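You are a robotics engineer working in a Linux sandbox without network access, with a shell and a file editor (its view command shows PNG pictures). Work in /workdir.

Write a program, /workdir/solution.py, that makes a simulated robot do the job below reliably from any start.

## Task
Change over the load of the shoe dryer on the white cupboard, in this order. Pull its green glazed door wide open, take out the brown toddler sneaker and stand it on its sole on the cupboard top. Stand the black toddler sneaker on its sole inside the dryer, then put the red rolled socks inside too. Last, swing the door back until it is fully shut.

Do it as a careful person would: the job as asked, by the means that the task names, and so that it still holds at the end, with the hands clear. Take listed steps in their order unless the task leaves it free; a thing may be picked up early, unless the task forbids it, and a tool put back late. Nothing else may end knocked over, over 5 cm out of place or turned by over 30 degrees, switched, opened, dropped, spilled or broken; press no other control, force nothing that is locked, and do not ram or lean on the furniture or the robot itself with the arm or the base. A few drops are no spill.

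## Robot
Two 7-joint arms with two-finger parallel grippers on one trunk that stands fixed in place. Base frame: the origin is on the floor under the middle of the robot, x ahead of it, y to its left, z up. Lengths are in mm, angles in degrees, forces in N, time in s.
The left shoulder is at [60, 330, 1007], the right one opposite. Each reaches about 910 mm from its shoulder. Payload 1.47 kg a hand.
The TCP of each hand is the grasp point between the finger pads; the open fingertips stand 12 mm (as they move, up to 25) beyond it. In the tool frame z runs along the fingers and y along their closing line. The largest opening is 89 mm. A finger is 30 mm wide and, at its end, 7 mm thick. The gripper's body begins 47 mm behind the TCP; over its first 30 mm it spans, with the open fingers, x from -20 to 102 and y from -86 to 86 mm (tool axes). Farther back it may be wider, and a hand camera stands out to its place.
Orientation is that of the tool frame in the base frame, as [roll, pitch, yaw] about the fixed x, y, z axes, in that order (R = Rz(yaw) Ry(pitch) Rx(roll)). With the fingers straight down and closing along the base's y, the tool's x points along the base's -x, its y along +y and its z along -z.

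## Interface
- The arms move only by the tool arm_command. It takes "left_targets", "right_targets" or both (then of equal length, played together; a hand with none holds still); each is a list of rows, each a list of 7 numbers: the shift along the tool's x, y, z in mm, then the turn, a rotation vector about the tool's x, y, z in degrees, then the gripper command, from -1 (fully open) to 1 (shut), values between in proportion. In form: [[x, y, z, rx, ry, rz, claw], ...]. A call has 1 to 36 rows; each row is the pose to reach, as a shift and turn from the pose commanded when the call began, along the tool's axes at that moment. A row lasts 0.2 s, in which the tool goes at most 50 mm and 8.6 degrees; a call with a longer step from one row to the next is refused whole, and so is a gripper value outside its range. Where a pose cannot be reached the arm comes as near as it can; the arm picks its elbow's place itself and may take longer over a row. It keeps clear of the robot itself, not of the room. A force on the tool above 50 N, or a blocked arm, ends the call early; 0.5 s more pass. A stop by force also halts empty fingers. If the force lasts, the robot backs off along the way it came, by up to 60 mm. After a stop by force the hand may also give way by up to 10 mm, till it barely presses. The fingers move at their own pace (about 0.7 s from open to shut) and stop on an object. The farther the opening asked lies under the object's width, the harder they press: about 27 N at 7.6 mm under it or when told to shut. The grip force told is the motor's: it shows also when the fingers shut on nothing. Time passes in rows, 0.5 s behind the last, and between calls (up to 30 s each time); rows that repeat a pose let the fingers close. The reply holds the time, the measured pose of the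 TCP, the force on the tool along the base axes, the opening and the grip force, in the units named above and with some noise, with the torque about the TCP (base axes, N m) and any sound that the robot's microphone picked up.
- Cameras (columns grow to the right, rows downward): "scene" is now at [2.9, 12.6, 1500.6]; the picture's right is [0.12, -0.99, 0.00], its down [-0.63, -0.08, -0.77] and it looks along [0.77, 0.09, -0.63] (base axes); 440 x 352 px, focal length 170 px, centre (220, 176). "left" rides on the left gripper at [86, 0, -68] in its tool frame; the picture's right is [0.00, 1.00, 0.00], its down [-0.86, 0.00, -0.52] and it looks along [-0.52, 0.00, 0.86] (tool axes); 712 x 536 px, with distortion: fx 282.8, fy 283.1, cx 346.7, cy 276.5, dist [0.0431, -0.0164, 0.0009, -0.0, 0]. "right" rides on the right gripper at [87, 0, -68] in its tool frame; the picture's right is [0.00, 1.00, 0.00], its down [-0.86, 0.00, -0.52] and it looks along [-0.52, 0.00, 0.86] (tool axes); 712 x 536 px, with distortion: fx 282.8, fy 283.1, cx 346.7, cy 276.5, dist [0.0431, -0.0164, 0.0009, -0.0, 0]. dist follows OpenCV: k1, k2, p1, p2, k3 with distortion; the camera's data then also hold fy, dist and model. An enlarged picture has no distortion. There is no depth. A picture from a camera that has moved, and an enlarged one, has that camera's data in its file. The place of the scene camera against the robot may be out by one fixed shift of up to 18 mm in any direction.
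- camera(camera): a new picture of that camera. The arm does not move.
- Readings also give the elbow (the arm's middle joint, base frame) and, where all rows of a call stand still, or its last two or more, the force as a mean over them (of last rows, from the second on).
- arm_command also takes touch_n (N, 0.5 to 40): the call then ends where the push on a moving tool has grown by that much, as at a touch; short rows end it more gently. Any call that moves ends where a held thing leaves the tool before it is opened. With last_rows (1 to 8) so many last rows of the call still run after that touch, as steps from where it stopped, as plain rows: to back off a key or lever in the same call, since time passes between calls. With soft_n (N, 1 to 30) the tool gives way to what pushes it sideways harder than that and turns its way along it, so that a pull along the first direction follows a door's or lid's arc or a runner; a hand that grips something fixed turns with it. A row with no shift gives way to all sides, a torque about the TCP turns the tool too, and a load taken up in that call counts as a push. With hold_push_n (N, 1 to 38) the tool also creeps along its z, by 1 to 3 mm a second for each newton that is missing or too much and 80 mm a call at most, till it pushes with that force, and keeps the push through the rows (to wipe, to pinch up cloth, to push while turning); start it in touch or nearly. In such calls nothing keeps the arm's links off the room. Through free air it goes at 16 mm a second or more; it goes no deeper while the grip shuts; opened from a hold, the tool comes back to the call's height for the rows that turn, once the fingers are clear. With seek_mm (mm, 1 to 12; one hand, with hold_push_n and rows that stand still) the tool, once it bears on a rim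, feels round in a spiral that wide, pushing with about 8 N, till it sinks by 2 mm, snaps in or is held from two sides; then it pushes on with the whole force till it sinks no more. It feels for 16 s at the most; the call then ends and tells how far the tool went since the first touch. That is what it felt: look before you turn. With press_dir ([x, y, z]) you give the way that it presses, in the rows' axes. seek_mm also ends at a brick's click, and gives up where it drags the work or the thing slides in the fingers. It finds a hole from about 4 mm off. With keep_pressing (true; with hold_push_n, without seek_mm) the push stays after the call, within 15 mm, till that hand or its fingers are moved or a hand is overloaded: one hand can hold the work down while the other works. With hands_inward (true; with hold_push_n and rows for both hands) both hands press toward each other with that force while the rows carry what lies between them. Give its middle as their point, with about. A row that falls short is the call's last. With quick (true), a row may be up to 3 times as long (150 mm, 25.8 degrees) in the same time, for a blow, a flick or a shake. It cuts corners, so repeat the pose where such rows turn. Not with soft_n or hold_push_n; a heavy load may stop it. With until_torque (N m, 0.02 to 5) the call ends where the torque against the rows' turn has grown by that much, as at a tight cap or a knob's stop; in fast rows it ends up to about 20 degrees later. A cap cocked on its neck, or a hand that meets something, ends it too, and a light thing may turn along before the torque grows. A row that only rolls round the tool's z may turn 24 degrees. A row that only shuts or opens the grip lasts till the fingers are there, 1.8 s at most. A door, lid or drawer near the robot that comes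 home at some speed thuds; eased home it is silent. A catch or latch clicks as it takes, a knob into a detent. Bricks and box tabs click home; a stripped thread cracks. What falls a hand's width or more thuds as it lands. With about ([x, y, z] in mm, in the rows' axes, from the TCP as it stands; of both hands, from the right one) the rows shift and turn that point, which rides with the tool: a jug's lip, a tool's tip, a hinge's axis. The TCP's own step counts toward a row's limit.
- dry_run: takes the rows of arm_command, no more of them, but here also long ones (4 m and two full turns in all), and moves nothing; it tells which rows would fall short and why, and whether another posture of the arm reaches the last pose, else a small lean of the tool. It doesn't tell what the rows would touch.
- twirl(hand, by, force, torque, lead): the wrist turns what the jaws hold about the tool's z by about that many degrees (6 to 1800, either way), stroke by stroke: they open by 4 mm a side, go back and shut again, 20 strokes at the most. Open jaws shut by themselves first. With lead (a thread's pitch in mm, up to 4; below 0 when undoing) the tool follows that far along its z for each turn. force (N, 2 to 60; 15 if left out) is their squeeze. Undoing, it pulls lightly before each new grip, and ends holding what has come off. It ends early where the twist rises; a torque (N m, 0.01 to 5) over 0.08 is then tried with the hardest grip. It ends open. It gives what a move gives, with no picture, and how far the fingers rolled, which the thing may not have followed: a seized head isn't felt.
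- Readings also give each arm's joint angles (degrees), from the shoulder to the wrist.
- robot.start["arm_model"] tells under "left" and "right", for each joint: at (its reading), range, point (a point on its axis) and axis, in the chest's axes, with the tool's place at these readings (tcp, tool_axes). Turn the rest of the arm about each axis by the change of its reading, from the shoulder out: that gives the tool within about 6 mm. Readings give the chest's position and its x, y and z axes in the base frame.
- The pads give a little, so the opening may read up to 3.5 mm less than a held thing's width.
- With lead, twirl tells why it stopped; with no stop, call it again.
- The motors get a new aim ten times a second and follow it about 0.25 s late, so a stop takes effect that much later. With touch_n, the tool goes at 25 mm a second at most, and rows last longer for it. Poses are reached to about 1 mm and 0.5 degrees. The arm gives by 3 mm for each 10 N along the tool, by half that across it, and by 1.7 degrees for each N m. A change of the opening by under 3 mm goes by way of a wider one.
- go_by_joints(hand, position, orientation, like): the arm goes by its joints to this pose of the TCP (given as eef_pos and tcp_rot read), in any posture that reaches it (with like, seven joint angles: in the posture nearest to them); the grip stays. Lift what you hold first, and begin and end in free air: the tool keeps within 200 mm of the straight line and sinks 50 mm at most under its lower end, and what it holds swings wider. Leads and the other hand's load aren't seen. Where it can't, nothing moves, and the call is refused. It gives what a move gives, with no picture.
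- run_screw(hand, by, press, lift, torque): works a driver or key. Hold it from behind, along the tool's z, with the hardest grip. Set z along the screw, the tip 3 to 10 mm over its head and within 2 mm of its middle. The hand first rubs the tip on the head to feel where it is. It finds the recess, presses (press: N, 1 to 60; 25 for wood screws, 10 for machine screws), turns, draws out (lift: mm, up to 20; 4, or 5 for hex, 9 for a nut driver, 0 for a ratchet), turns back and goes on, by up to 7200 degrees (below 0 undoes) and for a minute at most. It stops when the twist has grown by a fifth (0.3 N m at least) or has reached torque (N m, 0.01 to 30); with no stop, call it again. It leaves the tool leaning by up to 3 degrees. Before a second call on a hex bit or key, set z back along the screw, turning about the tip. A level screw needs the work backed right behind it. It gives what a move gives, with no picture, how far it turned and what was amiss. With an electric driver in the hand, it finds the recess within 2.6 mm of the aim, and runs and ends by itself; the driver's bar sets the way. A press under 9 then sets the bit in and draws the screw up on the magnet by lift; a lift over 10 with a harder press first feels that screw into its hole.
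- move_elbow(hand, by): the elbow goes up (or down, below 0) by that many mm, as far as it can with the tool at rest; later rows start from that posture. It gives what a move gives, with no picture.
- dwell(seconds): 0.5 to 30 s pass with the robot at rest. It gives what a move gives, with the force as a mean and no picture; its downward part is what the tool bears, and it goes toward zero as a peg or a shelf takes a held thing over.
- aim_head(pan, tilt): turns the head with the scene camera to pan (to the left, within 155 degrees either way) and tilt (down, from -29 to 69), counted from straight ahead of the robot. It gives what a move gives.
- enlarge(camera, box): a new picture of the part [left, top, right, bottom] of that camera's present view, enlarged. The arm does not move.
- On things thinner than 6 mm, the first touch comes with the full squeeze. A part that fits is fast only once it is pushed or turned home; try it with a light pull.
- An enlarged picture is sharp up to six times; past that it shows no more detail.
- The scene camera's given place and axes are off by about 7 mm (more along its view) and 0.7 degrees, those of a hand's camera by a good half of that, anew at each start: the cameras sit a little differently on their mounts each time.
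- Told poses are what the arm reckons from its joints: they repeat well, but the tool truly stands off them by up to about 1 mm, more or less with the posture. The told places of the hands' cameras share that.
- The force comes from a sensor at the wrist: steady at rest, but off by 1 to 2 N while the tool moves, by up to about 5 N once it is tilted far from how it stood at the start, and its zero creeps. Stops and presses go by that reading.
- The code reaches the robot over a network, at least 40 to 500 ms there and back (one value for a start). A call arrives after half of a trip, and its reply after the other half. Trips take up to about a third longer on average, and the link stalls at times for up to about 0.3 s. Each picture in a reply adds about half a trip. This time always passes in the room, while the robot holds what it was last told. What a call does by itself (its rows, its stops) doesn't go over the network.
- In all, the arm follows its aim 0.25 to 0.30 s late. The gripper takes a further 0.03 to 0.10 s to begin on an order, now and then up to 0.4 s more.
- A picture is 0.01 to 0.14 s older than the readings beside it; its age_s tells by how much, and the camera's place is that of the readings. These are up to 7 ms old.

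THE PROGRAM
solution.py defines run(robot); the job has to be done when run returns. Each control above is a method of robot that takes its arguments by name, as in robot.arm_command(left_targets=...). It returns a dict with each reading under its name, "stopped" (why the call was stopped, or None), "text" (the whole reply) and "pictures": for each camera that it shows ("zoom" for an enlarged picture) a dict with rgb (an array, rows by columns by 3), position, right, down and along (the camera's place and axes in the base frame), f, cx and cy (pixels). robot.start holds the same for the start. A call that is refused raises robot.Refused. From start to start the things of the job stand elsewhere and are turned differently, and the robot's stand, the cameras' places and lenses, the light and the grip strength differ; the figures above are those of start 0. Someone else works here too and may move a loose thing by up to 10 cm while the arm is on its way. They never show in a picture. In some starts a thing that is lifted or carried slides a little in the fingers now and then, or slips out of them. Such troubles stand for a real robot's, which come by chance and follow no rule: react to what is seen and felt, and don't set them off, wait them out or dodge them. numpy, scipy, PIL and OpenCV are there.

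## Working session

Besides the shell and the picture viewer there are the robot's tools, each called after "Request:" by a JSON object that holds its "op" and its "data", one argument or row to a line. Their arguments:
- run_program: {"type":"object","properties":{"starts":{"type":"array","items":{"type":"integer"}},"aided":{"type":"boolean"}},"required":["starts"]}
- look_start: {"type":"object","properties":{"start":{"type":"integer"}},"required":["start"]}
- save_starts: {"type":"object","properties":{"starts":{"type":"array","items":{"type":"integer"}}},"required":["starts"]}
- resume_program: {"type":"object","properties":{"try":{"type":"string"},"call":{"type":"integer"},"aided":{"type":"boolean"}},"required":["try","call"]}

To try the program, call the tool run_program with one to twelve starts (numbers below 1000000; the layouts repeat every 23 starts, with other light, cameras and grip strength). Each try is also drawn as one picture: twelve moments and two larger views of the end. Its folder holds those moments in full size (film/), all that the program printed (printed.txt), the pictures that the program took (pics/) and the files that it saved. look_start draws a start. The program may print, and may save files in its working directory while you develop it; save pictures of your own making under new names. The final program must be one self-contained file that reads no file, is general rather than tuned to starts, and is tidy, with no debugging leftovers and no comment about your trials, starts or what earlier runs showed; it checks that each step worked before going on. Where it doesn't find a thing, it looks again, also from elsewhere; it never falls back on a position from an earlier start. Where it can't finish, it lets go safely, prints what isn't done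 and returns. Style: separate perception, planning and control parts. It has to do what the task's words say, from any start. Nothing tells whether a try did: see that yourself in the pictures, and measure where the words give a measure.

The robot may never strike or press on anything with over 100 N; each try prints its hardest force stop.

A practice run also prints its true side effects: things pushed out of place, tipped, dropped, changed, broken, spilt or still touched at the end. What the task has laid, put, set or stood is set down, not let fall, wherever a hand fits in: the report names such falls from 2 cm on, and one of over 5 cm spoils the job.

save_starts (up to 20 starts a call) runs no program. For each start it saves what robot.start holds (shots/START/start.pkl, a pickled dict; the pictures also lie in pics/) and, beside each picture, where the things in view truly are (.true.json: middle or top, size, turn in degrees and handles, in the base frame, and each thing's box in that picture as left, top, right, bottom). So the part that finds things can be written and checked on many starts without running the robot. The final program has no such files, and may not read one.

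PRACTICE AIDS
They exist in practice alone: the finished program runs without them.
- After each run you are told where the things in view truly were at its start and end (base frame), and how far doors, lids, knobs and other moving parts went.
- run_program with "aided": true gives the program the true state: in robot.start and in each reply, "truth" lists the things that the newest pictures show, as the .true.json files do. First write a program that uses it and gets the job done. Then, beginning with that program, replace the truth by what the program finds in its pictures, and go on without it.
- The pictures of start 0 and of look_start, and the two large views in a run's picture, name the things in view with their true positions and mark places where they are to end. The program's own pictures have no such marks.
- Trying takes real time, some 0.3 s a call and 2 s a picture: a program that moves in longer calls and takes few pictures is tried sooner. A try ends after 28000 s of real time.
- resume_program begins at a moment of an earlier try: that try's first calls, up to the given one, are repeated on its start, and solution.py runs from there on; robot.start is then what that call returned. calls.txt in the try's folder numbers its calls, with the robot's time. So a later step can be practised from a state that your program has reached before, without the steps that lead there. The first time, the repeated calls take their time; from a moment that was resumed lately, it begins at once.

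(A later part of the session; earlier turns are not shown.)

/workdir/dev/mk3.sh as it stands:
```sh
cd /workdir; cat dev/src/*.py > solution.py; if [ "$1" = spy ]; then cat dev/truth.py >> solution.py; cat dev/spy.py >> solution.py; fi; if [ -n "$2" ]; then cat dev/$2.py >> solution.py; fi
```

Request:
{"op": "run_program", "data": {
  "starts": [23,24,25,26,27,28,29,30,31,32,33,34]
}}

```text
start 23: the program ran to its end; ended at 261 s after 152 calls; force stops 0; side effects: none; picture: runs/025_start23/film.png
truly, at the start (base frame, mm): shoe dryer door middle [603.0, 84.0, 953.0], turned to 0.0 degrees (shut 0.0, open 110.0); right toddler suede sneaker middle [716.0, 49.0, 869.0], turned -177.0 degrees; shoe-care cupboard top top [855.0, 300.0, 800.0], turned -90.0 degrees; right toddler mesh sneaker middle [778.0, -235.0, 835.0], turned -87.0 degrees; shoe dryer top [773.0, 103.0, 836.0], turned 93.0 degrees; rolled socks middle [662.0, -291.0, 830.0], turned 74.0 degrees; start button of the shoe dryer middle [599.0, -57.0, 1128.0], slid to -0.0 (shut 0.0, open 4.0); shoe dryer middle [789.0, 104.0, 977.0], turned 93.0 degrees
truly, at the end (base frame, mm): shoe dryer door middle [603.0, 84.0, 953.0], turned to 0.0 degrees (shut 0.0, open 110.0); right toddler suede sneaker middle [937.0, -266.0, 833.0], turned -160.0 degrees; shoe-care cupboard top top [855.0, 300.0, 800.0], turned -90.0 degrees; right toddler mesh sneaker middle [705.0, 159.0, 871.0], turned -129.0 degrees; shoe dryer top [773.0, 103.0, 836.0], turned 93.0 degrees; rolled socks middle [700.0, 19.0, 866.0], turned 3.0 degrees
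truly, parts that move: shoe dryer door turns from 0 (shut) to 110 (open) degrees: 0 at the start, 0 to 103.6 on the way, 0 at the end; start button of the shoe dryer slides from 0 (shut) to 4 (open) mm: -0 at the start, -0 to -0 on the way, -0 at the end; shoe dryer fan turns from 0 (shut) to 360 (open) degrees: -0 at the start, -0 to -0 on the way, -0 at the end; right shoe-care cupboard door turns from 0 (shut) to 108 (open) degrees: 0 at the start, 0 to 0 on the way, 0 at the end

start 24: the program ran to its end; ended at 418 s after 210 calls; force stops 1, the hardest at 56 N; side effects: none; picture: runs/025_start24/film.png
truly, at the start (base frame, mm): shoe dryer door middle [595.0, 73.0, 953.0], turned to 0.0 degrees (shut 0.0, open 110.0); right toddler suede sneaker middle [700.0, 17.0, 869.0], turned 172.0 degrees; shoe-care cupboard top top [805.0, 200.0, 800.0], turned -90.0 degrees; right toddler mesh sneaker middle [784.0, -349.0, 835.0], turned 90.0 degrees; shoe dryer top [766.0, 59.0, 836.0], turned 82.0 degrees; rolled socks middle [632.0, -342.0, 830.0], turned -103.0 degrees; start button of the shoe dryer middle [564.0, -64.0, 1128.0], slid to -0.0 (shut 0.0, open 4.0)
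truly, at the end (base frame, mm): shoe dryer door middle [595.0, 73.0, 953.0], turned to 0.0 degrees (shut 0.0, open 110.0); right toddler suede sneaker middle [752.0, -218.0, 833.0], turned -175.0 degrees; right toddler mesh sneaker middle [720.0, 134.0, 871.0], turned 4.0 degrees; shoe dryer top [766.0, 59.0, 836.0], turned 82.0 degrees; rolled socks middle [680.0, 8.0, 866.0], turned 172.0 degrees
truly, parts that move: shoe dryer door turns from 0 (shut) to 110 (open) degrees: 0 at the start, 0 to 104.5 on the way, 0 at the end; start button of the shoe dryer slides from 0 (shut) to 4 (open) mm: -0 at the start, -0 to -0 on the way, -0 at the end; shoe dryer fan turns from 0 (shut) to 360 (open) degrees: -0 at the start, -0 to -0 on the way, -0 at the end; right shoe-care cupboard door turns from 0 (shut) to 108 (open) degrees: 0 at the start, 0 to 0 on the way, 0 at the end

start 25: the program ran to its end; ended at 284 s after 162 calls; force stops 0; side effects: none; picture: runs/025_start25/film.png
truly, at the start (base frame, mm): shoe dryer door middle [569.0, 60.0, 953.0], turned to 0.0 degrees (shut 0.0, open 110.0); right toddler suede sneaker middle [680.0, 20.0, 869.0], turned -180.0 degrees; right toddler mesh sneaker middle [593.0, -325.0, 835.0], turned 73.0 degrees; shoe dryer top [740.0, 70.0, 836.0], turned 90.0 degrees; rolled socks middle [725.0, -333.0, 830.0], turned -69.0 degrees; start button of the shoe dryer middle [558.0, -80.0, 1128.0], slid to -0.0 (shut 0.0, open 4.0); shoe dryer middle [756.0, 70.0, 977.0], turned 90.0 degrees
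truly, at the end (base frame, mm): shoe dryer door middle [569.0, 60.0, 953.0], turned to 0.0 degrees (shut 0.0, open 110.0); right toddler suede sneaker middle [831.0, -261.0, 833.0], turned 164.0 degrees; right toddler mesh sneaker middle [683.0, 153.0, 871.0], turned 17.0 degrees; shoe dryer top [740.0, 70.0, 836.0], turned 90.0 degrees; rolled socks middle [660.0, 19.0, 866.0], turned -174.0 degrees
truly, parts that move: shoe dryer door turns from 0 (shut) to 110 (open) degrees: 0 at the start, 0 to 105 on the way, 0 at the end; start button of the shoe dryer slides from 0 (shut) to 4 (open) mm: -0 at the start, -0 to -0 on the way, -0 at the end; shoe dryer fan turns from 0 (shut) to 360 (open) degrees: -0 at the start, -0 to -0 on the way, -0 at the end

start 26: the program ran to its end; ended at 261 s after 155 calls; force stops 0; side effects: none; picture: runs/025_start26/film.png
truly, at the start (base frame, mm): shoe dryer door middle [603.0, 89.0, 953.0], turned to 0.0 degrees (shut 0.0, open 110.0); right toddler suede sneaker middle [717.0, 57.0, 869.0], turned -175.0 degrees; shoe-care cupboard top top [855.0, 250.0, 800.0], turned -90.0 degrees; right toddler mesh sneaker middle [716.0, -281.0, 835.0], turned 75.0 degrees; shoe dryer top [773.0, 112.0, 836.0], turned 95.0 degrees; rolled socks middle [822.0, -308.0, 830.0], turned -3.0 degrees; start button of the shoe dryer middle [603.0, -52.0, 1128.0], slid to -0.0 (shut 0.0, open 4.0); shoe proofer bottle trigger middle [770.0, 800.0, 980.0], turned to -0.0 degrees (shut 0.0, open 20.0); shoe proofer bottle middle [740.0, 800.0, 912.0], turned -180.0 degrees; shoe brush middle [723.0, 680.0, 842.0], turned -180.0 degrees; left kids boot middle [730.0, 521.0, 857.0], turned 176.0 degrees
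truly, at the end (base frame, mm): shoe dryer door middle [603.0, 89.0, 953.0], turned to 0.0 degrees (shut 0.0, open 110.0); right toddler suede sneaker middle [855.0, -185.0, 833.0], turned 179.0 degrees; shoe-care cupboard top top [855.0, 250.0, 800.0], turned -90.0 degrees; right toddler mesh sneaker middle [714.0, 150.0, 871.0], turned 2.0 degrees; shoe dryer top [773.0, 112.0, 836.0], turned 95.0 degrees; rolled socks middle [701.0, 27.0, 866.0], turned 5.0 degrees
truly, parts that move: shoe dryer door turns from 0 (shut) to 110 (open) degrees: 0 at the start, 0 to 104.9 on the way, 0 at the end; start button of the shoe dryer slides from 0 (shut) to 4 (open) mm: -0 at the start, -0 to -0 on the way, -0 at the end; shoe proofer bottle trigger turns from 0 (shut) to 20 (open) degrees: -0 at the start, -0 to -0 on the way, -0 at the end; shoe dryer fan turns from 0 (shut) to 360 (open) degrees: -0 at the start, -0 to -0 on the way, -0 at the end; right shoe-care cupboard door turns from 0 (shut) to 108 (open) degrees: 0 at the start, 0 to 0 on the way, 0 at the end

start 27: the program ran to its end; ended at 293 s after 154 calls; force stops 0; side effects: none; picture: runs/025_start27/film.png
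truly, at the start (base frame, mm): shoe dryer door middle [596.0, 61.0, 953.0], turned to 0.0 degrees (shut 0.0, open 110.0); right toddler suede sneaker middle [709.0, 28.0, 869.0], turned -176.0 degrees; right toddler mesh sneaker middle [658.0, -345.0, 835.0], turned -134.0 degrees; shoe dryer top [765.0, 82.0, 836.0], turned 94.0 degrees; rolled socks middle [828.0, -303.0, 830.0], turned 131.0 degrees; start button of the shoe dryer middle [593.0, -80.0, 1128.0], slid to -0.0 (shut 0.0, open 4.0)
truly, at the end (base frame, mm): shoe dryer door middle [596.0, 61.0, 953.0], turned to 0.0 degrees (shut 0.0, open 110.0); right toddler suede sneaker middle [657.0, -198.0, 833.0], turned -167.0 degrees; right toddler mesh sneaker middle [706.0, 137.0, 871.0], turned -146.0 degrees; shoe dryer top [765.0, 82.0, 836.0], turned 94.0 degrees; rolled socks middle [696.0, -4.0, 866.0], turned 165.0 degrees
truly, parts that move: shoe dryer door turns from 0 (shut) to 110 (open) degrees: 0 at the start, 0 to 104.9 on the way, 0 at the end; start button of the shoe dryer slides from 0 (shut) to 4 (open) mm: -0 at the start, -0 to -0 on the way, -0 at the end; shoe dryer fan turns from 0 (shut) to 360 (open) degrees: -0 at the start, -0 to -0 on the way, -0 at the end; right shoe-care cupboard door turns from 0 (shut) to 108 (open) degrees: 0 at the start, 0 to 0 on the way, 0 at the end

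start 28: the program ran to its end; ended at 204 s after 121 calls; force stops 0; side effects: none; picture: runs/025_start28/film.png
truly, at the start (base frame, mm): shoe dryer door middle [569.0, 160.0, 953.0], turned to 0.0 degrees (shut 0.0, open 110.0); right toddler suede sneaker middle [680.0, 120.0, 869.0], turned -180.0 degrees; shoe-care cupboard top top [755.0, 350.0, 800.0], turned -90.0 degrees; right toddler mesh sneaker middle [732.0, -184.0, 835.0], turned 41.0 degrees; shoe dryer top [740.0, 170.0, 836.0], turned 90.0 degrees; rolled socks middle [579.0, -139.0, 830.0], turned 106.0 degrees; start button of the shoe dryer middle [557.0, 20.0, 1128.0], slid to -0.0 (shut 0.0, open 4.0); shoe dryer middle [756.0, 170.0, 977.0], turned 90.0 degrees
truly, at the end (base frame, mm): shoe dryer door middle [357.0, 419.0, 953.0], turned to 105.5 degrees (shut 0.0, open 110.0); right toddler suede sneaker middle [850.0, -236.0, 833.0], turned -167.0 degrees; shoe-care cupboard top top [755.0, 350.0, 800.0], turned -90.0 degrees; right toddler mesh sneaker middle [685.0, 213.0, 871.0], turned 12.0 degrees; shoe dryer top [740.0, 170.0, 836.0], turned 90.0 degrees; rolled socks middle [579.0, -139.0, 830.0], turned 106.0 degrees
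truly, parts that move: shoe dryer door turns from 0 (shut) to 110 (open) degrees: 0 at the start, 0 to 105.5 on the way, 105.5 at the end; start button of the shoe dryer slides from 0 (shut) to 4 (open) mm: -0 at the start, -0 to -0 on the way, -0 at the end; right shoe-care cupboard door turns from 0 (shut) to 108 (open) degrees: 0 at the start, 0 to 0 on the way, 0 at the end; shoe dryer fan turns from 0 (shut) to 360 (open) degrees: -0 at the start, -0 to -0 on the way, -0 at the end
Stopped, as a call was refused (it found no way there; nothing moved). Not done: put the socks into the dryer; check the load; shut the door

start 29: the program ran to its end; ended at 293 s after 154 calls; force stops 0; side effects: none; picture: runs/025_start29/film.png
truly, at the start (base frame, mm): shoe dryer door middle [669.0, 60.0, 953.0], turned to 0.0 degrees (shut 0.0, open 110.0); right toddler suede sneaker middle [780.0, 20.0, 869.0], turned -180.0 degrees; shoe-care cupboard top top [855.0, 250.0, 800.0], turned -90.0 degrees; right toddler mesh sneaker middle [694.0, -196.0, 835.0], turned 14.0 degrees; shoe dryer top [840.0, 70.0, 836.0], turned 90.0 degrees; rolled socks middle [805.0, -311.0, 830.0], turned 144.0 degrees; start button of the shoe dryer middle [658.0, -80.0, 1128.0], slid to -0.0 (shut 0.0, open 4.0); shoe brush middle [723.0, 680.0, 842.0], turned -180.0 degrees; shoe proofer bottle trigger middle [770.0, 800.0, 980.0], turned to -0.0 degrees (shut 0.0, open 20.0); shoe proofer bottle middle [740.0, 800.0, 912.0], turned -180.0 degrees; left kids boot middle [730.0, 521.0, 857.0], turned 176.0 degrees; right kids boot middle [730.0, 410.0, 857.0], turned -180.0 degrees
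truly, at the end (base frame, mm): shoe dryer door middle [669.0, 60.0, 953.0], turned to 0.0 degrees (shut 0.0, open 110.0); right toddler suede sneaker middle [914.0, -223.0, 833.0], turned 180.0 degrees; right toddler mesh sneaker middle [771.0, 133.0, 871.0], turned 12.0 degrees; shoe dryer top [840.0, 70.0, 836.0], turned 90.0 degrees; rolled socks middle [762.0, -12.0, 866.0], turned 179.0 degrees
truly, parts that move: shoe dryer door turns from 0 (shut) to 110 (open) degrees: 0 at the start, 0 to 104.8 on the way, 0 at the end; start button of the shoe dryer slides from 0 (shut) to 4 (open) mm: -0 at the start, -0 to -0 on the way, -0 at the end; shoe proofer bottle trigger turns from 0 (shut) to 20 (open) degrees: -0 at the start, -0 to -0 on the way, -0 at the end; shoe dryer fan turns from 0 (shut) to 360 (open) degrees: -0 at the start, -0 to -0 on the way, -0 at the end; right shoe-care cupboard door turns from 0 (shut) to 108 (open) degrees: 0 at the start, 0 to 0 on the way, 0 at the end

start 30: the program ran to its end; ended at 316 s after 184 calls; force stops 0; side effects: none; picture: runs/025_start30/film.png
truly, at the start (base frame, mm): shoe dryer door middle [669.0, 160.0, 953.0], turned to 0.0 degrees (shut 0.0, open 110.0); right toddler suede sneaker middle [780.0, 120.0, 869.0], turned -180.0 degrees; shoe-care cupboard top top [855.0, 350.0, 800.0], turned -90.0 degrees; right toddler mesh sneaker middle [841.0, -158.0, 835.0], turned -114.0 degrees; shoe dryer top [840.0, 170.0, 836.0], turned 90.0 degrees; rolled socks middle [727.0, -214.0, 830.0], turned 102.0 degrees; start button of the shoe dryer middle [657.0, 20.0, 1128.0], slid to -0.0 (shut 0.0, open 4.0)
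truly, at the end (base frame, mm): shoe dryer door middle [669.0, 160.0, 953.0], turned to 0.0 degrees (shut 0.0, open 110.0); right toddler suede sneaker middle [705.0, -102.0, 833.0], turned 180.0 degrees; shoe-care cupboard top top [855.0, 350.0, 800.0], turned -90.0 degrees; right toddler mesh sneaker middle [763.0, 128.0, 871.0], turned -149.0 degrees; rolled socks middle [753.0, 232.0, 866.0], turned 16.0 degrees
truly, parts that move: shoe dryer door turns from 0 (shut) to 110 (open) degrees: 0 at the start, 0 to 104.1 on the way, 0 at the end; start button of the shoe dryer slides from 0 (shut) to 4 (open) mm: -0 at the start, -0 to -0 on the way, -0 at the end; shoe dryer fan turns from 0 (shut) to 360 (open) degrees: -0 at the start, -0 to -0 on the way, -0 at the end; right shoe-care cupboard door turns from 0 (shut) to 108 (open) degrees: 0 at the start, 0 to 0 on the way, 0 at the end

start 31: the program ran to its end; ended at 334 s after 210 calls; force stops 0; side effects: none; picture: runs/025_start31/film.png
truly, at the start (base frame, mm): shoe dryer door middle [619.0, 60.0, 953.0], turned to 0.0 degrees (shut 0.0, open 110.0); right toddler suede sneaker middle [730.0, 20.0, 869.0], turned -180.0 degrees; shoe-care cupboard top top [805.0, 250.0, 800.0], turned -90.0 degrees; right toddler mesh sneaker middle [781.0, -344.0, 835.0], turned -86.0 degrees; shoe dryer top [790.0, 70.0, 836.0], turned 90.0 degrees; rolled socks middle [691.0, -323.0, 830.0], turned 92.0 degrees; start button of the shoe dryer middle [608.0, -80.0, 1128.0], slid to -0.0 (shut 0.0, open 4.0); shoe brush middle [673.0, 680.0, 842.0], turned -180.0 degrees; left kids boot middle [680.0, 521.0, 857.0], turned 176.0 degrees; shoe proofer bottle trigger middle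 [720.0, 800.0, 980.0], turned to -0.0 degrees (shut 0.0, open 20.0); shoe proofer bottle middle [690.0, 800.0, 912.0], turned -180.0 degrees; right kids boot middle [680.0, 410.0, 857.0], turned -180.0 degrees
truly, at the end (base frame, mm): shoe dryer door middle [619.0, 60.0, 953.0], turned to 0.0 degrees (shut 0.0, open 110.0); right toddler suede sneaker middle [900.0, -244.0, 833.0], turned 162.0 degrees; right toddler mesh sneaker middle [733.0, 128.0, 871.0], turned 179.0 degrees; shoe dryer top [790.0, 70.0, 836.0], turned 90.0 degrees; rolled socks middle [711.0, 12.0, 866.0], turned 0.0 degrees
truly, parts that move: shoe dryer door turns from 0 (shut) to 110 (open) degrees: 0 at the start, 0 to 105.6 on the way, 0 at the end; start button of the shoe dryer slides from 0 (shut) to 4 (open) mm: -0 at the start, -0 to -0 on the way, -0 at the end; shoe proofer bottle trigger turns from 0 (shut) to 20 (open) degrees: -0 at the start, -0 to -0 on the way, -0 at the end; shoe dryer fan turns from 0 (shut) to 360 (open) degrees: -0 at the start, -0 to -0 on the way, 0 at the end; right shoe-care cupboard door turns from 0 (shut) to 108 (open) degrees: 0 at the start, 0 to 0 on the way, 0 at the end

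start 32: the program ran to its end; ended at 334 s after 183 calls; force stops 0; side effects: none; picture: runs/025_start32/film.png
truly, at the start (base frame, mm): shoe dryer door middle [605.0, 126.0, 953.0], turned to 0.0 degrees (shut 0.0, open 110.0); right toddler suede sneaker middle [716.0, 87.0, 869.0], turned -180.0 degrees; shoe-care cupboard top top [805.0, 250.0, 800.0], turned -90.0 degrees; right toddler mesh sneaker middle [637.0, -235.0, 835.0], turned 167.0 degrees; shoe dryer top [776.0, 138.0, 836.0], turned 90.0 degrees; rolled socks middle [703.0, -357.0, 830.0], turned -79.0 degrees; start button of the shoe dryer middle [595.0, -14.0, 1128.0], slid to -0.0 (shut 0.0, open 4.0)
truly, at the end (base frame, mm): shoe dryer door middle [605.0, 126.0, 953.0], turned to 0.0 degrees (shut 0.0, open 110.0); right toddler suede sneaker middle [864.0, -221.0, 833.0], turned 166.0 degrees; shoe-care cupboard top top [805.0, 250.0, 800.0], turned -90.0 degrees; right toddler mesh sneaker middle [718.0, 192.0, 871.0], turned 179.0 degrees; shoe dryer top [776.0, 138.0, 836.0], turned 90.0 degrees; rolled socks middle [694.0, 79.0, 866.0], turned 0.0 degrees
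truly, parts that move: shoe dryer door turns from 0 (shut) to 110 (open) degrees: 0 at the start, 0 to 104 on the way, 0 at the end; start button of the shoe dryer slides from 0 (shut) to 4 (open) mm: -0 at the start, -0 to -0 on the way, -0 at the end; shoe dryer fan turns from 0 (shut) to 360 (open) degrees: -0 at the start, -0 to -0 on the way, -0 at the end; right shoe-care cupboard door turns from 0 (shut) to 108 (open) degrees: 0 at the start, 0 to 0 on the way, 0 at the end

start 33: the program ran to its end; ended at 145 s after 95 calls; force stops 0; side effects: none; picture: runs/025_start33/film.png
truly, at the start (base frame, mm): shoe dryer door middle [619.0, 110.0, 953.0], turned to 0.0 degrees (shut 0.0, open 110.0); right toddler suede sneaker middle [730.0, 70.0, 869.0], turned -180.0 degrees; shoe-care cupboard top top [805.0, 300.0, 800.0], turned -90.0 degrees; right toddler mesh sneaker middle [774.0, -134.0, 835.0], turned 4.0 degrees; shoe dryer top [790.0, 120.0, 836.0], turned 90.0 degrees; rolled socks middle [732.0, -261.0, 830.0], turned -16.0 degrees; start button of the shoe dryer middle [608.0, -30.0, 1128.0], slid to -0.0 (shut 0.0, open 4.0)
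truly, at the end (base frame, mm): shoe dryer door middle [407.0, 366.0, 953.0], turned to 104.5 degrees (shut 0.0, open 110.0); right toddler suede sneaker middle [883.0, -248.0, 833.0], turned -135.0 degrees; shoe-care cupboard top top [805.0, 300.0, 800.0], turned -90.0 degrees; right toddler mesh sneaker middle [774.0, -134.0, 835.0], turned 4.0 degrees; shoe dryer top [790.0, 120.0, 836.0], turned 90.0 degrees; rolled socks middle [732.0, -261.0, 830.0], turned -16.0 degrees
truly, parts that move: shoe dryer door turns from 0 (shut) to 110 (open) degrees: 0 at the start, 0 to 104.5 on the way, 104.5 at the end; start button of the shoe dryer slides from 0 (shut) to 4 (open) mm: -0 at the start, -0 to -0 on the way, -0 at the end; shoe dryer fan turns from 0 (shut) to 360 (open) degrees: -0 at the start, -0 to -0 on the way, -0 at the end
Stopped, as no way was found to move the black sneaker. Not done: stand the black sneaker in the dryer; put the socks into the dryer; check the load; shut the door

start 34: the program ran to its end; ended at 353 s after 195 calls; force stops 0; side effects: none; picture: runs/025_start34/film.png
truly, at the start (base frame, mm): shoe dryer door middle [584.0, 158.0, 953.0], turned to 0.0 degrees (shut 0.0, open 110.0); right toddler suede sneaker middle [700.0, 138.0, 869.0], turned -170.0 degrees; shoe-care cupboard top top [755.0, 350.0, 800.0], turned -90.0 degrees; right toddler mesh sneaker middle [821.0, -132.0, 835.0], turned 50.0 degrees; shoe dryer top [751.0, 198.0, 836.0], turned 100.0 degrees; rolled socks middle [663.0, -240.0, 830.0], turned 47.0 degrees; start button of the shoe dryer middle [597.0, 19.0, 1128.0], slid to -0.0 (shut 0.0, open 4.0)
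truly, at the end (base frame, mm): shoe dryer door middle [584.0, 158.0, 953.0], turned to 0.0 degrees (shut 0.0, open 110.0); right toddler suede sneaker middle [644.0, -116.0, 833.0], turned -131.0 degrees; shoe-care cupboard top top [755.0, 350.0, 800.0], turned -90.0 degrees; right toddler mesh sneaker middle [661.0, 265.0, 871.0], turned 36.0 degrees; shoe dryer top [751.0, 198.0, 836.0], turned 100.0 degrees; rolled socks middle [683.0, 126.0, 866.0], turned 10.0 degrees
truly, parts that move: shoe dryer door turns from 0 (shut) to 110 (open) degrees: 0 at the start, 0 to 103.4 on the way, 0 at the end; start button of the shoe dryer slides from 0 (shut) to 4 (open) mm: -0 at the start, -0 to -0 on the way, -0 at the end; shoe dryer fan turns from 0 (shut) to 360 (open) degrees: -0 at the start, -0 to -0 on the way, -0 at the end; right shoe-care cupboard door turns from 0 (shut) to 108 (open) degrees: 0 at the start, 0 to 0 on the way, 0 at the end
```

```bash
cd /workdir; ls runs/025_start28 runs/025_start28/pics | head -80; tail -22 runs/025_start28/calls.txt | cut -c1-260; echo; tail -12 runs/025_start33/calls.txt | cut -c1-200; grep -n -i -E "stop|force" runs/025_start24/calls.txt | cut -c1-250 | head -20
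```

```text
runs/025_start28:
calls.txt
film
film.png
pics
printed.txt
solution.py

runs/025_start28/pics:
000_left.json
000_left.png
000_right.json
000_right.png
000_scene.json
000_scene.png
009_scene.json
009_scene.png
010_scene.json
010_scene.png
011_zoom.json
011_zoom.png
022_right.json
022_right.png
028_right.json
028_right.png
036_left.json
036_left.png
046_left.json
046_left.png
063_left.json
063_left.png
075_left.json
075_left.png
095_right.json
095_right.png
097_right.json
097_right.png
107_right.json
107_right.png
122_right.json
122_right.png
125_right.json
125_right.png
134_right.json
134_right.png
99 161.5 s camera
100 163.2 s arm_command
101 163.4 s camera
102 167.1 s arm_command
103 168.9 s arm_command
104 170.2 s arm_command
105 176.3 s arm_command
106 178.7 s arm_command
107 180.0 s arm_command
108 182.2 s arm_command
109 182.4 s camera
110 187.4 s go_by_joints
111 189.0 s go_by_joints
112 190.8 s go_by_joints
113 192.1 s go_by_joints
114 193.4 s go_by_joints
115 194.6 s go_by_joints
116 196.2 s go_by_joints
117 197.5 s go_by_joints
118 198.9 s go_by_joints
119 200.9 s go_by_joints
120 203.5 s go_by_joints

84 122.9 s arm_command
85 128.9 s arm_command
86 131.2 s arm_command
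87 132.4 s arm_command
88 134.4 s arm_command
89 134.4 s camera
90 138.0 s go_by_joints
91 139.7 s go_by_joints
92 140.9 s go_by_joints
93 142.2 s go_by_joints
94 143.5 s go_by_joints
95 144.8 s go_by_joints
```

View /workdir/runs/025_start24/film.png

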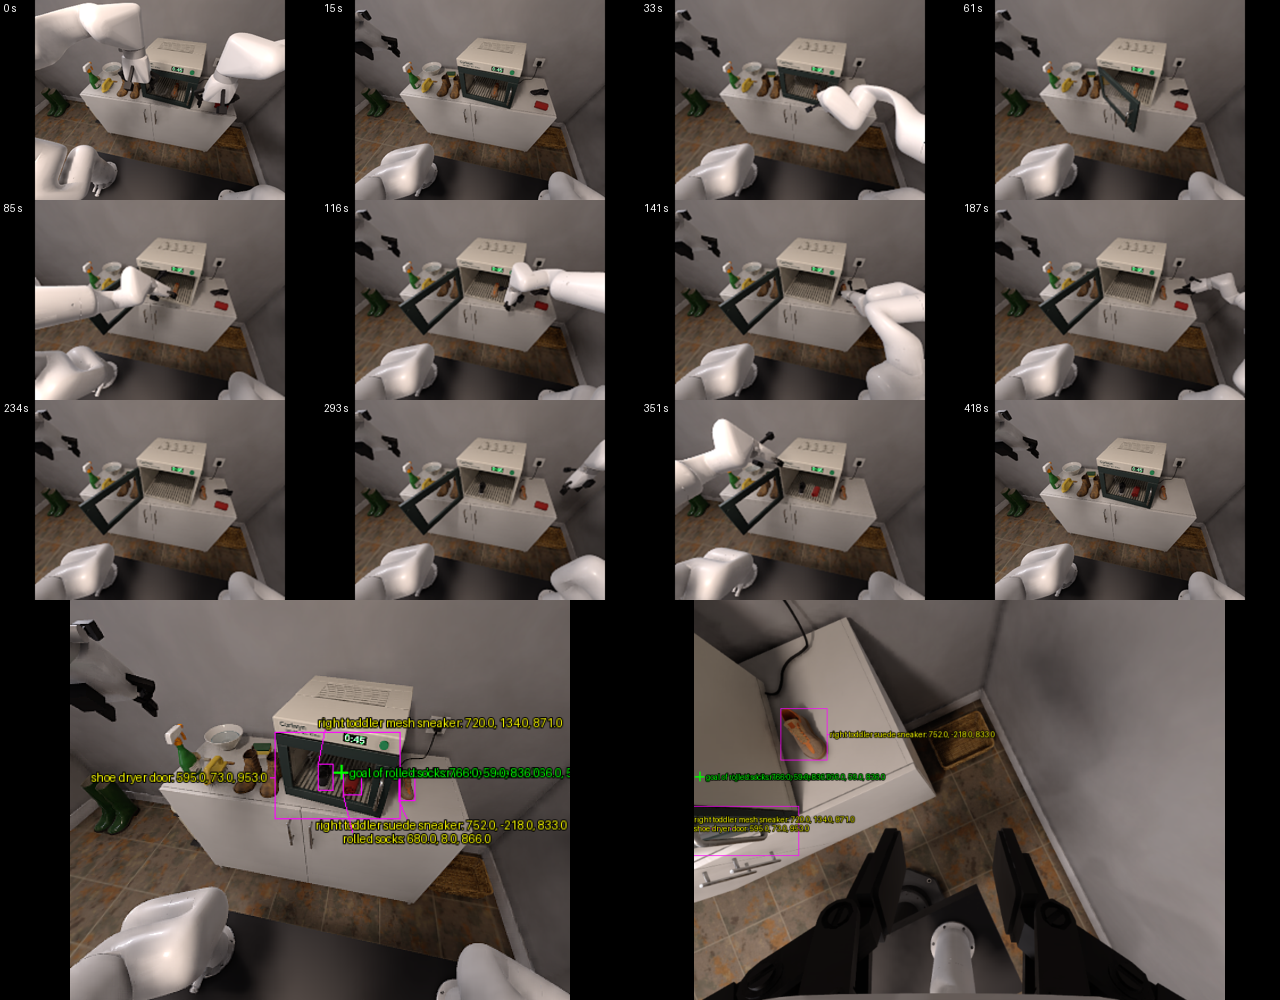

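```bash
cd /workdir && cp solution.py dev/sol_025.py && cp -r dev/src dev/src_025 && sh dev/mk3.sh spy && cat dev/q.py dev/t7.py dev/lib.py
```

```text
# loaders for runs made with spy.py
__name__='x';exec(open('/workdir/dev/p4.py').read())
def spy_runs(first=13,last=999): return [d for d in sorted(glob.glob('/workdir/runs/*_start*')) if first<=int(d.split('/')[-1][:3])<=last and os.path.exists(d+'/log.txt')]
def spy_tags(d): return {int(m[1]):m[3] for m in re.finditer(r'SHOT (\d+) (\w+) ?(.*)',open(d+'/log.txt').read())}
def spy_pic(d,n):
    P=picture_of(d,n);nxt=f'{d}/shot{n+1:02d}.pkl';q=pickle.load(open(nxt,'rb')) if os.path.exists(nxt) else P.data
    S=Survey();S.mounts=q['mounts'];S.place(P);r=q['room'];room=Room(r['dryer'],r['cupboard'],P.data['room']['door_angle'],dict(P.data['room']['things']));P.d=d;return P,room
def true_poses(P,room):
    for t in P.truth or []:
        if t['name'] in NAMES:
            name=NAMES[t['name']];Q=truth_things([t])[name];z=RACK if room.in_dryer(Q) else TOP
            if (t['tilt']>8 and name!=SOCKS) or abs(Q[2,3]-z)>9 or (room.door_angle<60 and name==BROWN): continue
            Q[2,3]=z;yield name,Q
def all_cases(names=SHAPES,first=12):
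    if first<=12:
      for d in runs_of(('012',)):
        for P,room,name,Q in cases(d):
            P.d=d
            if name in names: yield P,room,name,Q
    for d in spy_runs(first):
        for n,tag in spy_tags(d).items():
            if n<4 or tag.startswith(('overview','pick_up','put_down','check_door','move_by')): continue
            P,room=spy_pic(d,n);P.tag=tag[:8]
            for name,Q in true_poses(P,room):
                if name in names: yield P,room,name,Q
def crop(P,s,poses,label,size=200):
    im=show(P);c=P.pixels(poses[0][:3,3]+(0,0,30)).astype(int);r=int(100*s.scale);pair=[]
    for base in(im,np.uint8(np.dstack([128+s.evidence*120]*3))):
        for pose,col in zip(poses,((0,255,0),(0,0,255),(255,0,0))):
            if pose is None: continue
            m,part=s.silhouette(pose);cs,_=cv2.findContours(m,cv2.RETR_EXTERNAL,cv2.CHAIN_APPROX_NONE,offset=(int(part[1].start),int(part[0].start)));cv2.drawContours(base,cs,-1,col,1)
        M=np.array([[size/2/r,0,size/2-c[0]*size/2/r],[0,size/2/r,size/2-c[1]*size/2/r]]);pair.append(cv2.warpAffine(base,M,(size,size)))
    im=np.hstack(pair);cv2.putText(im,label,(3,14),0,.5,(0,255,255),1);return im
exec(open('/workdir/dev/lib.py').read())
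def d(room,T):
    H=T.motion.hold;z=H[:3,2];g=invert(room.dryer)@T.goal
    sk=separation(invert(T.start)@T.motion.legs['reach'].waypoints[-1],H)[1]
    return f"{T.name[:2]} {T.motion.hand[0]} c{T.cost:.0f} x{H[0,3]:.0f} h{H[2,3]:.0f} p{np.degrees(np.arctan2(-z[2],z[0])):.0f} sk{sk:.0f} w{T.motion.legs['reach'].opening:.0f} ({g[0,3]:.0f},{g[1,3]:.0f},{yaw_of(g):.0f})"
def solve(room):
    out=[]
    for n in SHAPES:
        steps=plan_steps(room,n,room_for_later(room) if n==BROWN else ())
        if not steps: out.append(n[:2]+' NONE');room=room.without(n) if n!=BROWN else room.with_thing(n,shift(0,0,-500))
        for T in steps: out.append(d(room,T));room=room.with_thing(T.name,T.goal)
        if n not in room.things: room=room.with_thing(n,room.dryer@shift(300,-100,RACK))
    return out
if __name__=='__main__':
  for s in map(int,sys.argv[1:]) if len(sys.argv)>1 else range(23):
    room=truth_room(start_truth(s),s);room.door_angle=105;t=time.time()
    print(s,' | '.join(solve(room)),round(time.time()-t),flush=True)
import glob,json,time,pickle,sys
for _f in sorted(glob.glob('/workdir/dev/src/*.py')): exec(compile(open(_f).read(),_f,'exec'))
np.set_printoptions(precision=1,suppress=True,linewidth=170)
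exec(open('/workdir/dev/truth.py').read())
def start_truth(s):
    return [t for c in ['scene','left','right'] for t in json.load(open(f'/workdir/shots/{s}/pics/000_{c}.true.json'))['things']]
```

Request:
{"op": "run_program", "data": {
  "starts": [24,28,33],
  "aided": true
}}

```text
start 24: the program ran to its end; ended at 332 s after 165 calls; force stops 0; side effects: none; picture: runs/026_start24/film.png
truly, at the start (base frame, mm): shoe dryer door middle [595.0, 73.0, 953.0], turned to 0.0 degrees (shut 0.0, open 110.0); right toddler suede sneaker middle [700.0, 17.0, 869.0], turned 172.0 degrees; shoe-care cupboard top top [805.0, 200.0, 800.0], turned -90.0 degrees; right toddler mesh sneaker middle [784.0, -349.0, 835.0], turned 90.0 degrees; shoe dryer top [766.0, 59.0, 836.0], turned 82.0 degrees; rolled socks middle [632.0, -342.0, 830.0], turned -103.0 degrees; start button of the shoe dryer middle [564.0, -64.0, 1128.0], slid to -0.0 (shut 0.0, open 4.0)
truly, at the end (base frame, mm): shoe dryer door middle [595.0, 73.0, 953.0], turned to 0.0 degrees (shut 0.0, open 110.0); right toddler suede sneaker middle [769.0, -216.0, 833.0], turned -172.0 degrees; right toddler mesh sneaker middle [720.0, 133.0, 871.0], turned 0.0 degrees; shoe dryer top [766.0, 59.0, 836.0], turned 82.0 degrees; rolled socks middle [679.0, 10.0, 866.0], turned 172.0 degrees
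truly, parts that move: shoe dryer door turns from 0 (shut) to 110 (open) degrees: 0 at the start, 0 to 104.6 on the way, 0 at the end; start button of the shoe dryer slides from 0 (shut) to 4 (open) mm: -0 at the start, -0 to -0 on the way, -0 at the end; shoe dryer fan turns from 0 (shut) to 360 (open) degrees: -0 at the start, -0 to -0 on the way, -0 at the end; right shoe-care cupboard door turns from 0 (shut) to 108 (open) degrees: 0 at the start, 0 to 0 on the way, 0 at the end
PLAN t92 brown r c17 x15 h26 p147 sk10 top
PLAN t150 black r c32 x-34 h38 p45 sk16 in
PLAN t191 red s r c12 x-17 h30 p33 sk0 in

start 28: the program ran to its end; ended at 205 s after 118 calls; force stops 0; side effects: none; picture: runs/026_start28/film.png
truly, at the start (base frame, mm): shoe dryer door middle [569.0, 160.0, 953.0], turned to 0.0 degrees (shut 0.0, open 110.0); right toddler suede sneaker middle [680.0, 120.0, 869.0], turned -180.0 degrees; shoe-care cupboard top top [755.0, 350.0, 800.0], turned -90.0 degrees; right toddler mesh sneaker middle [732.0, -184.0, 835.0], turned 41.0 degrees; shoe dryer top [740.0, 170.0, 836.0], turned 90.0 degrees; rolled socks middle [579.0, -139.0, 830.0], turned 106.0 degrees; start button of the shoe dryer middle [557.0, 20.0, 1128.0], slid to -0.0 (shut 0.0, open 4.0); shoe dryer middle [756.0, 170.0, 977.0], turned 90.0 degrees
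truly, at the end (base frame, mm): shoe dryer door middle [358.0, 421.0, 953.0], turned to 105.9 degrees (shut 0.0, open 110.0); right toddler suede sneaker middle [850.0, -239.0, 833.0], turned -165.0 degrees; shoe-care cupboard top top [755.0, 350.0, 800.0], turned -90.0 degrees; right toddler mesh sneaker middle [683.0, 213.0, 871.0], turned 13.0 degrees; shoe dryer top [740.0, 170.0, 836.0], turned 90.0 degrees; rolled socks middle [579.0, -139.0, 830.0], turned 106.0 degrees
truly, parts that move: shoe dryer door turns from 0 (shut) to 110 (open) degrees: 0 at the start, 0 to 105.9 on the way, 105.9 at the end; start button of the shoe dryer slides from 0 (shut) to 4 (open) mm: -0 at the start, -0 to -0 on the way, -0 at the end; right shoe-care cupboard door turns from 0 (shut) to 108 (open) degrees: 0 at the start, 0 to 0 on the way, 0 at the end; shoe dryer fan turns from 0 (shut) to 360 (open) degrees: -0 at the start, -0 to -0 on the way, -0 at the end
PLAN t91 brown r c32 x-17 h38 p147 sk0 top
PLAN t143 black r c25 x-17 h46 p45 sk0 in
PLAN t183 red s r c12 x15 h30 p147 sk0 in
Stopped, as a call was refused (it found no way there; nothing moved). Not done: put the socks into the dryer; check the load; shut the door

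start 33: the program ran to its end; ended at 303 s after 191 calls; force stops 1, the hardest at 50 N; side effects: none; picture: runs/026_start33/film.png
truly, at the start (base frame, mm): shoe dryer door middle [619.0, 110.0, 953.0], turned to 0.0 degrees (shut 0.0, open 110.0); right toddler suede sneaker middle [730.0, 70.0, 869.0], turned -180.0 degrees; shoe-care cupboard top top [805.0, 300.0, 800.0], turned -90.0 degrees; right toddler mesh sneaker middle [774.0, -134.0, 835.0], turned 4.0 degrees; shoe dryer top [790.0, 120.0, 836.0], turned 90.0 degrees; rolled socks middle [732.0, -261.0, 830.0], turned -16.0 degrees; start button of the shoe dryer middle [608.0, -30.0, 1128.0], slid to -0.0 (shut 0.0, open 4.0)
truly, at the end (base frame, mm): shoe dryer door middle [407.0, 366.0, 953.0], turned to 104.5 degrees (shut 0.0, open 110.0); right toddler suede sneaker middle [879.0, -250.0, 833.0], turned -135.0 degrees; shoe-care cupboard top top [805.0, 300.0, 800.0], turned -90.0 degrees; right toddler mesh sneaker middle [627.0, -242.0, 835.0], turned 110.0 degrees; shoe dryer top [790.0, 120.0, 836.0], turned 90.0 degrees; rolled socks middle [728.0, -296.0, 831.0], turned 0.0 degrees
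truly, parts that move: shoe dryer door turns from 0 (shut) to 110 (open) degrees: 0 at the start, 0 to 104.5 on the way, 104.5 at the end; start button of the shoe dryer slides from 0 (shut) to 4 (open) mm: -0 at the start, -0 to -0 on the way, -0 at the end; shoe dryer fan turns from 0 (shut) to 360 (open) degrees: -0 at the start, -0 to -0 on the way, -0 at the end
PLAN t92 brown r c23 x0 h30 p147 sk0 top
PLAN t135 black r c53 x-34 h30 p90 sk38 top
  STOP 164.6 stopped in row 23 (right hand): the held thing left the tool; the commanded pose is now th
  seen black sneaker shot 14 err [ 0.7 -0.4 -0.5] tilt 0 changed [12.3 16.5] roll 0 judge 0.98 0.88
  examined black roll 0 yaw -13 [ 786.8 -138.5  835. ] true (0, -13.0, [786.0, -139.0, 835.0]) shot 16
PLAN t188 red s r c5 x0 h30 p72 sk0 top
  seen red socks shot 19 err [ 2.4 -5.3  0. ] tilt 19 changed [16.3  0. ] roll 0 judge 0.96 0.94
PLAN t218 black r c34 x0 h30 p90 sk24 top
  STOP 229.9 stopped in row 1 (right hand): the force on the tool passed its limit at 50 N (the reading
  seen black sneaker shot 22 err [ 1.5 -1.4 -0.5] tilt 0 changed [15.2  4.5] roll 0 judge 0.93 0.89
  examined black roll 0 yaw 108 [ 628.4 -242.   835. ] true (0, 110.0, [627.0, -242.0, 835.0]) shot 25
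PLAN t278 black l c16 x0 h26 p135 sk12 in
Stopped, as a call was refused (it found no way there; nothing moved). Not done: stand the black sneaker in the dryer; put the socks into the dryer; check the load; shut the door
```

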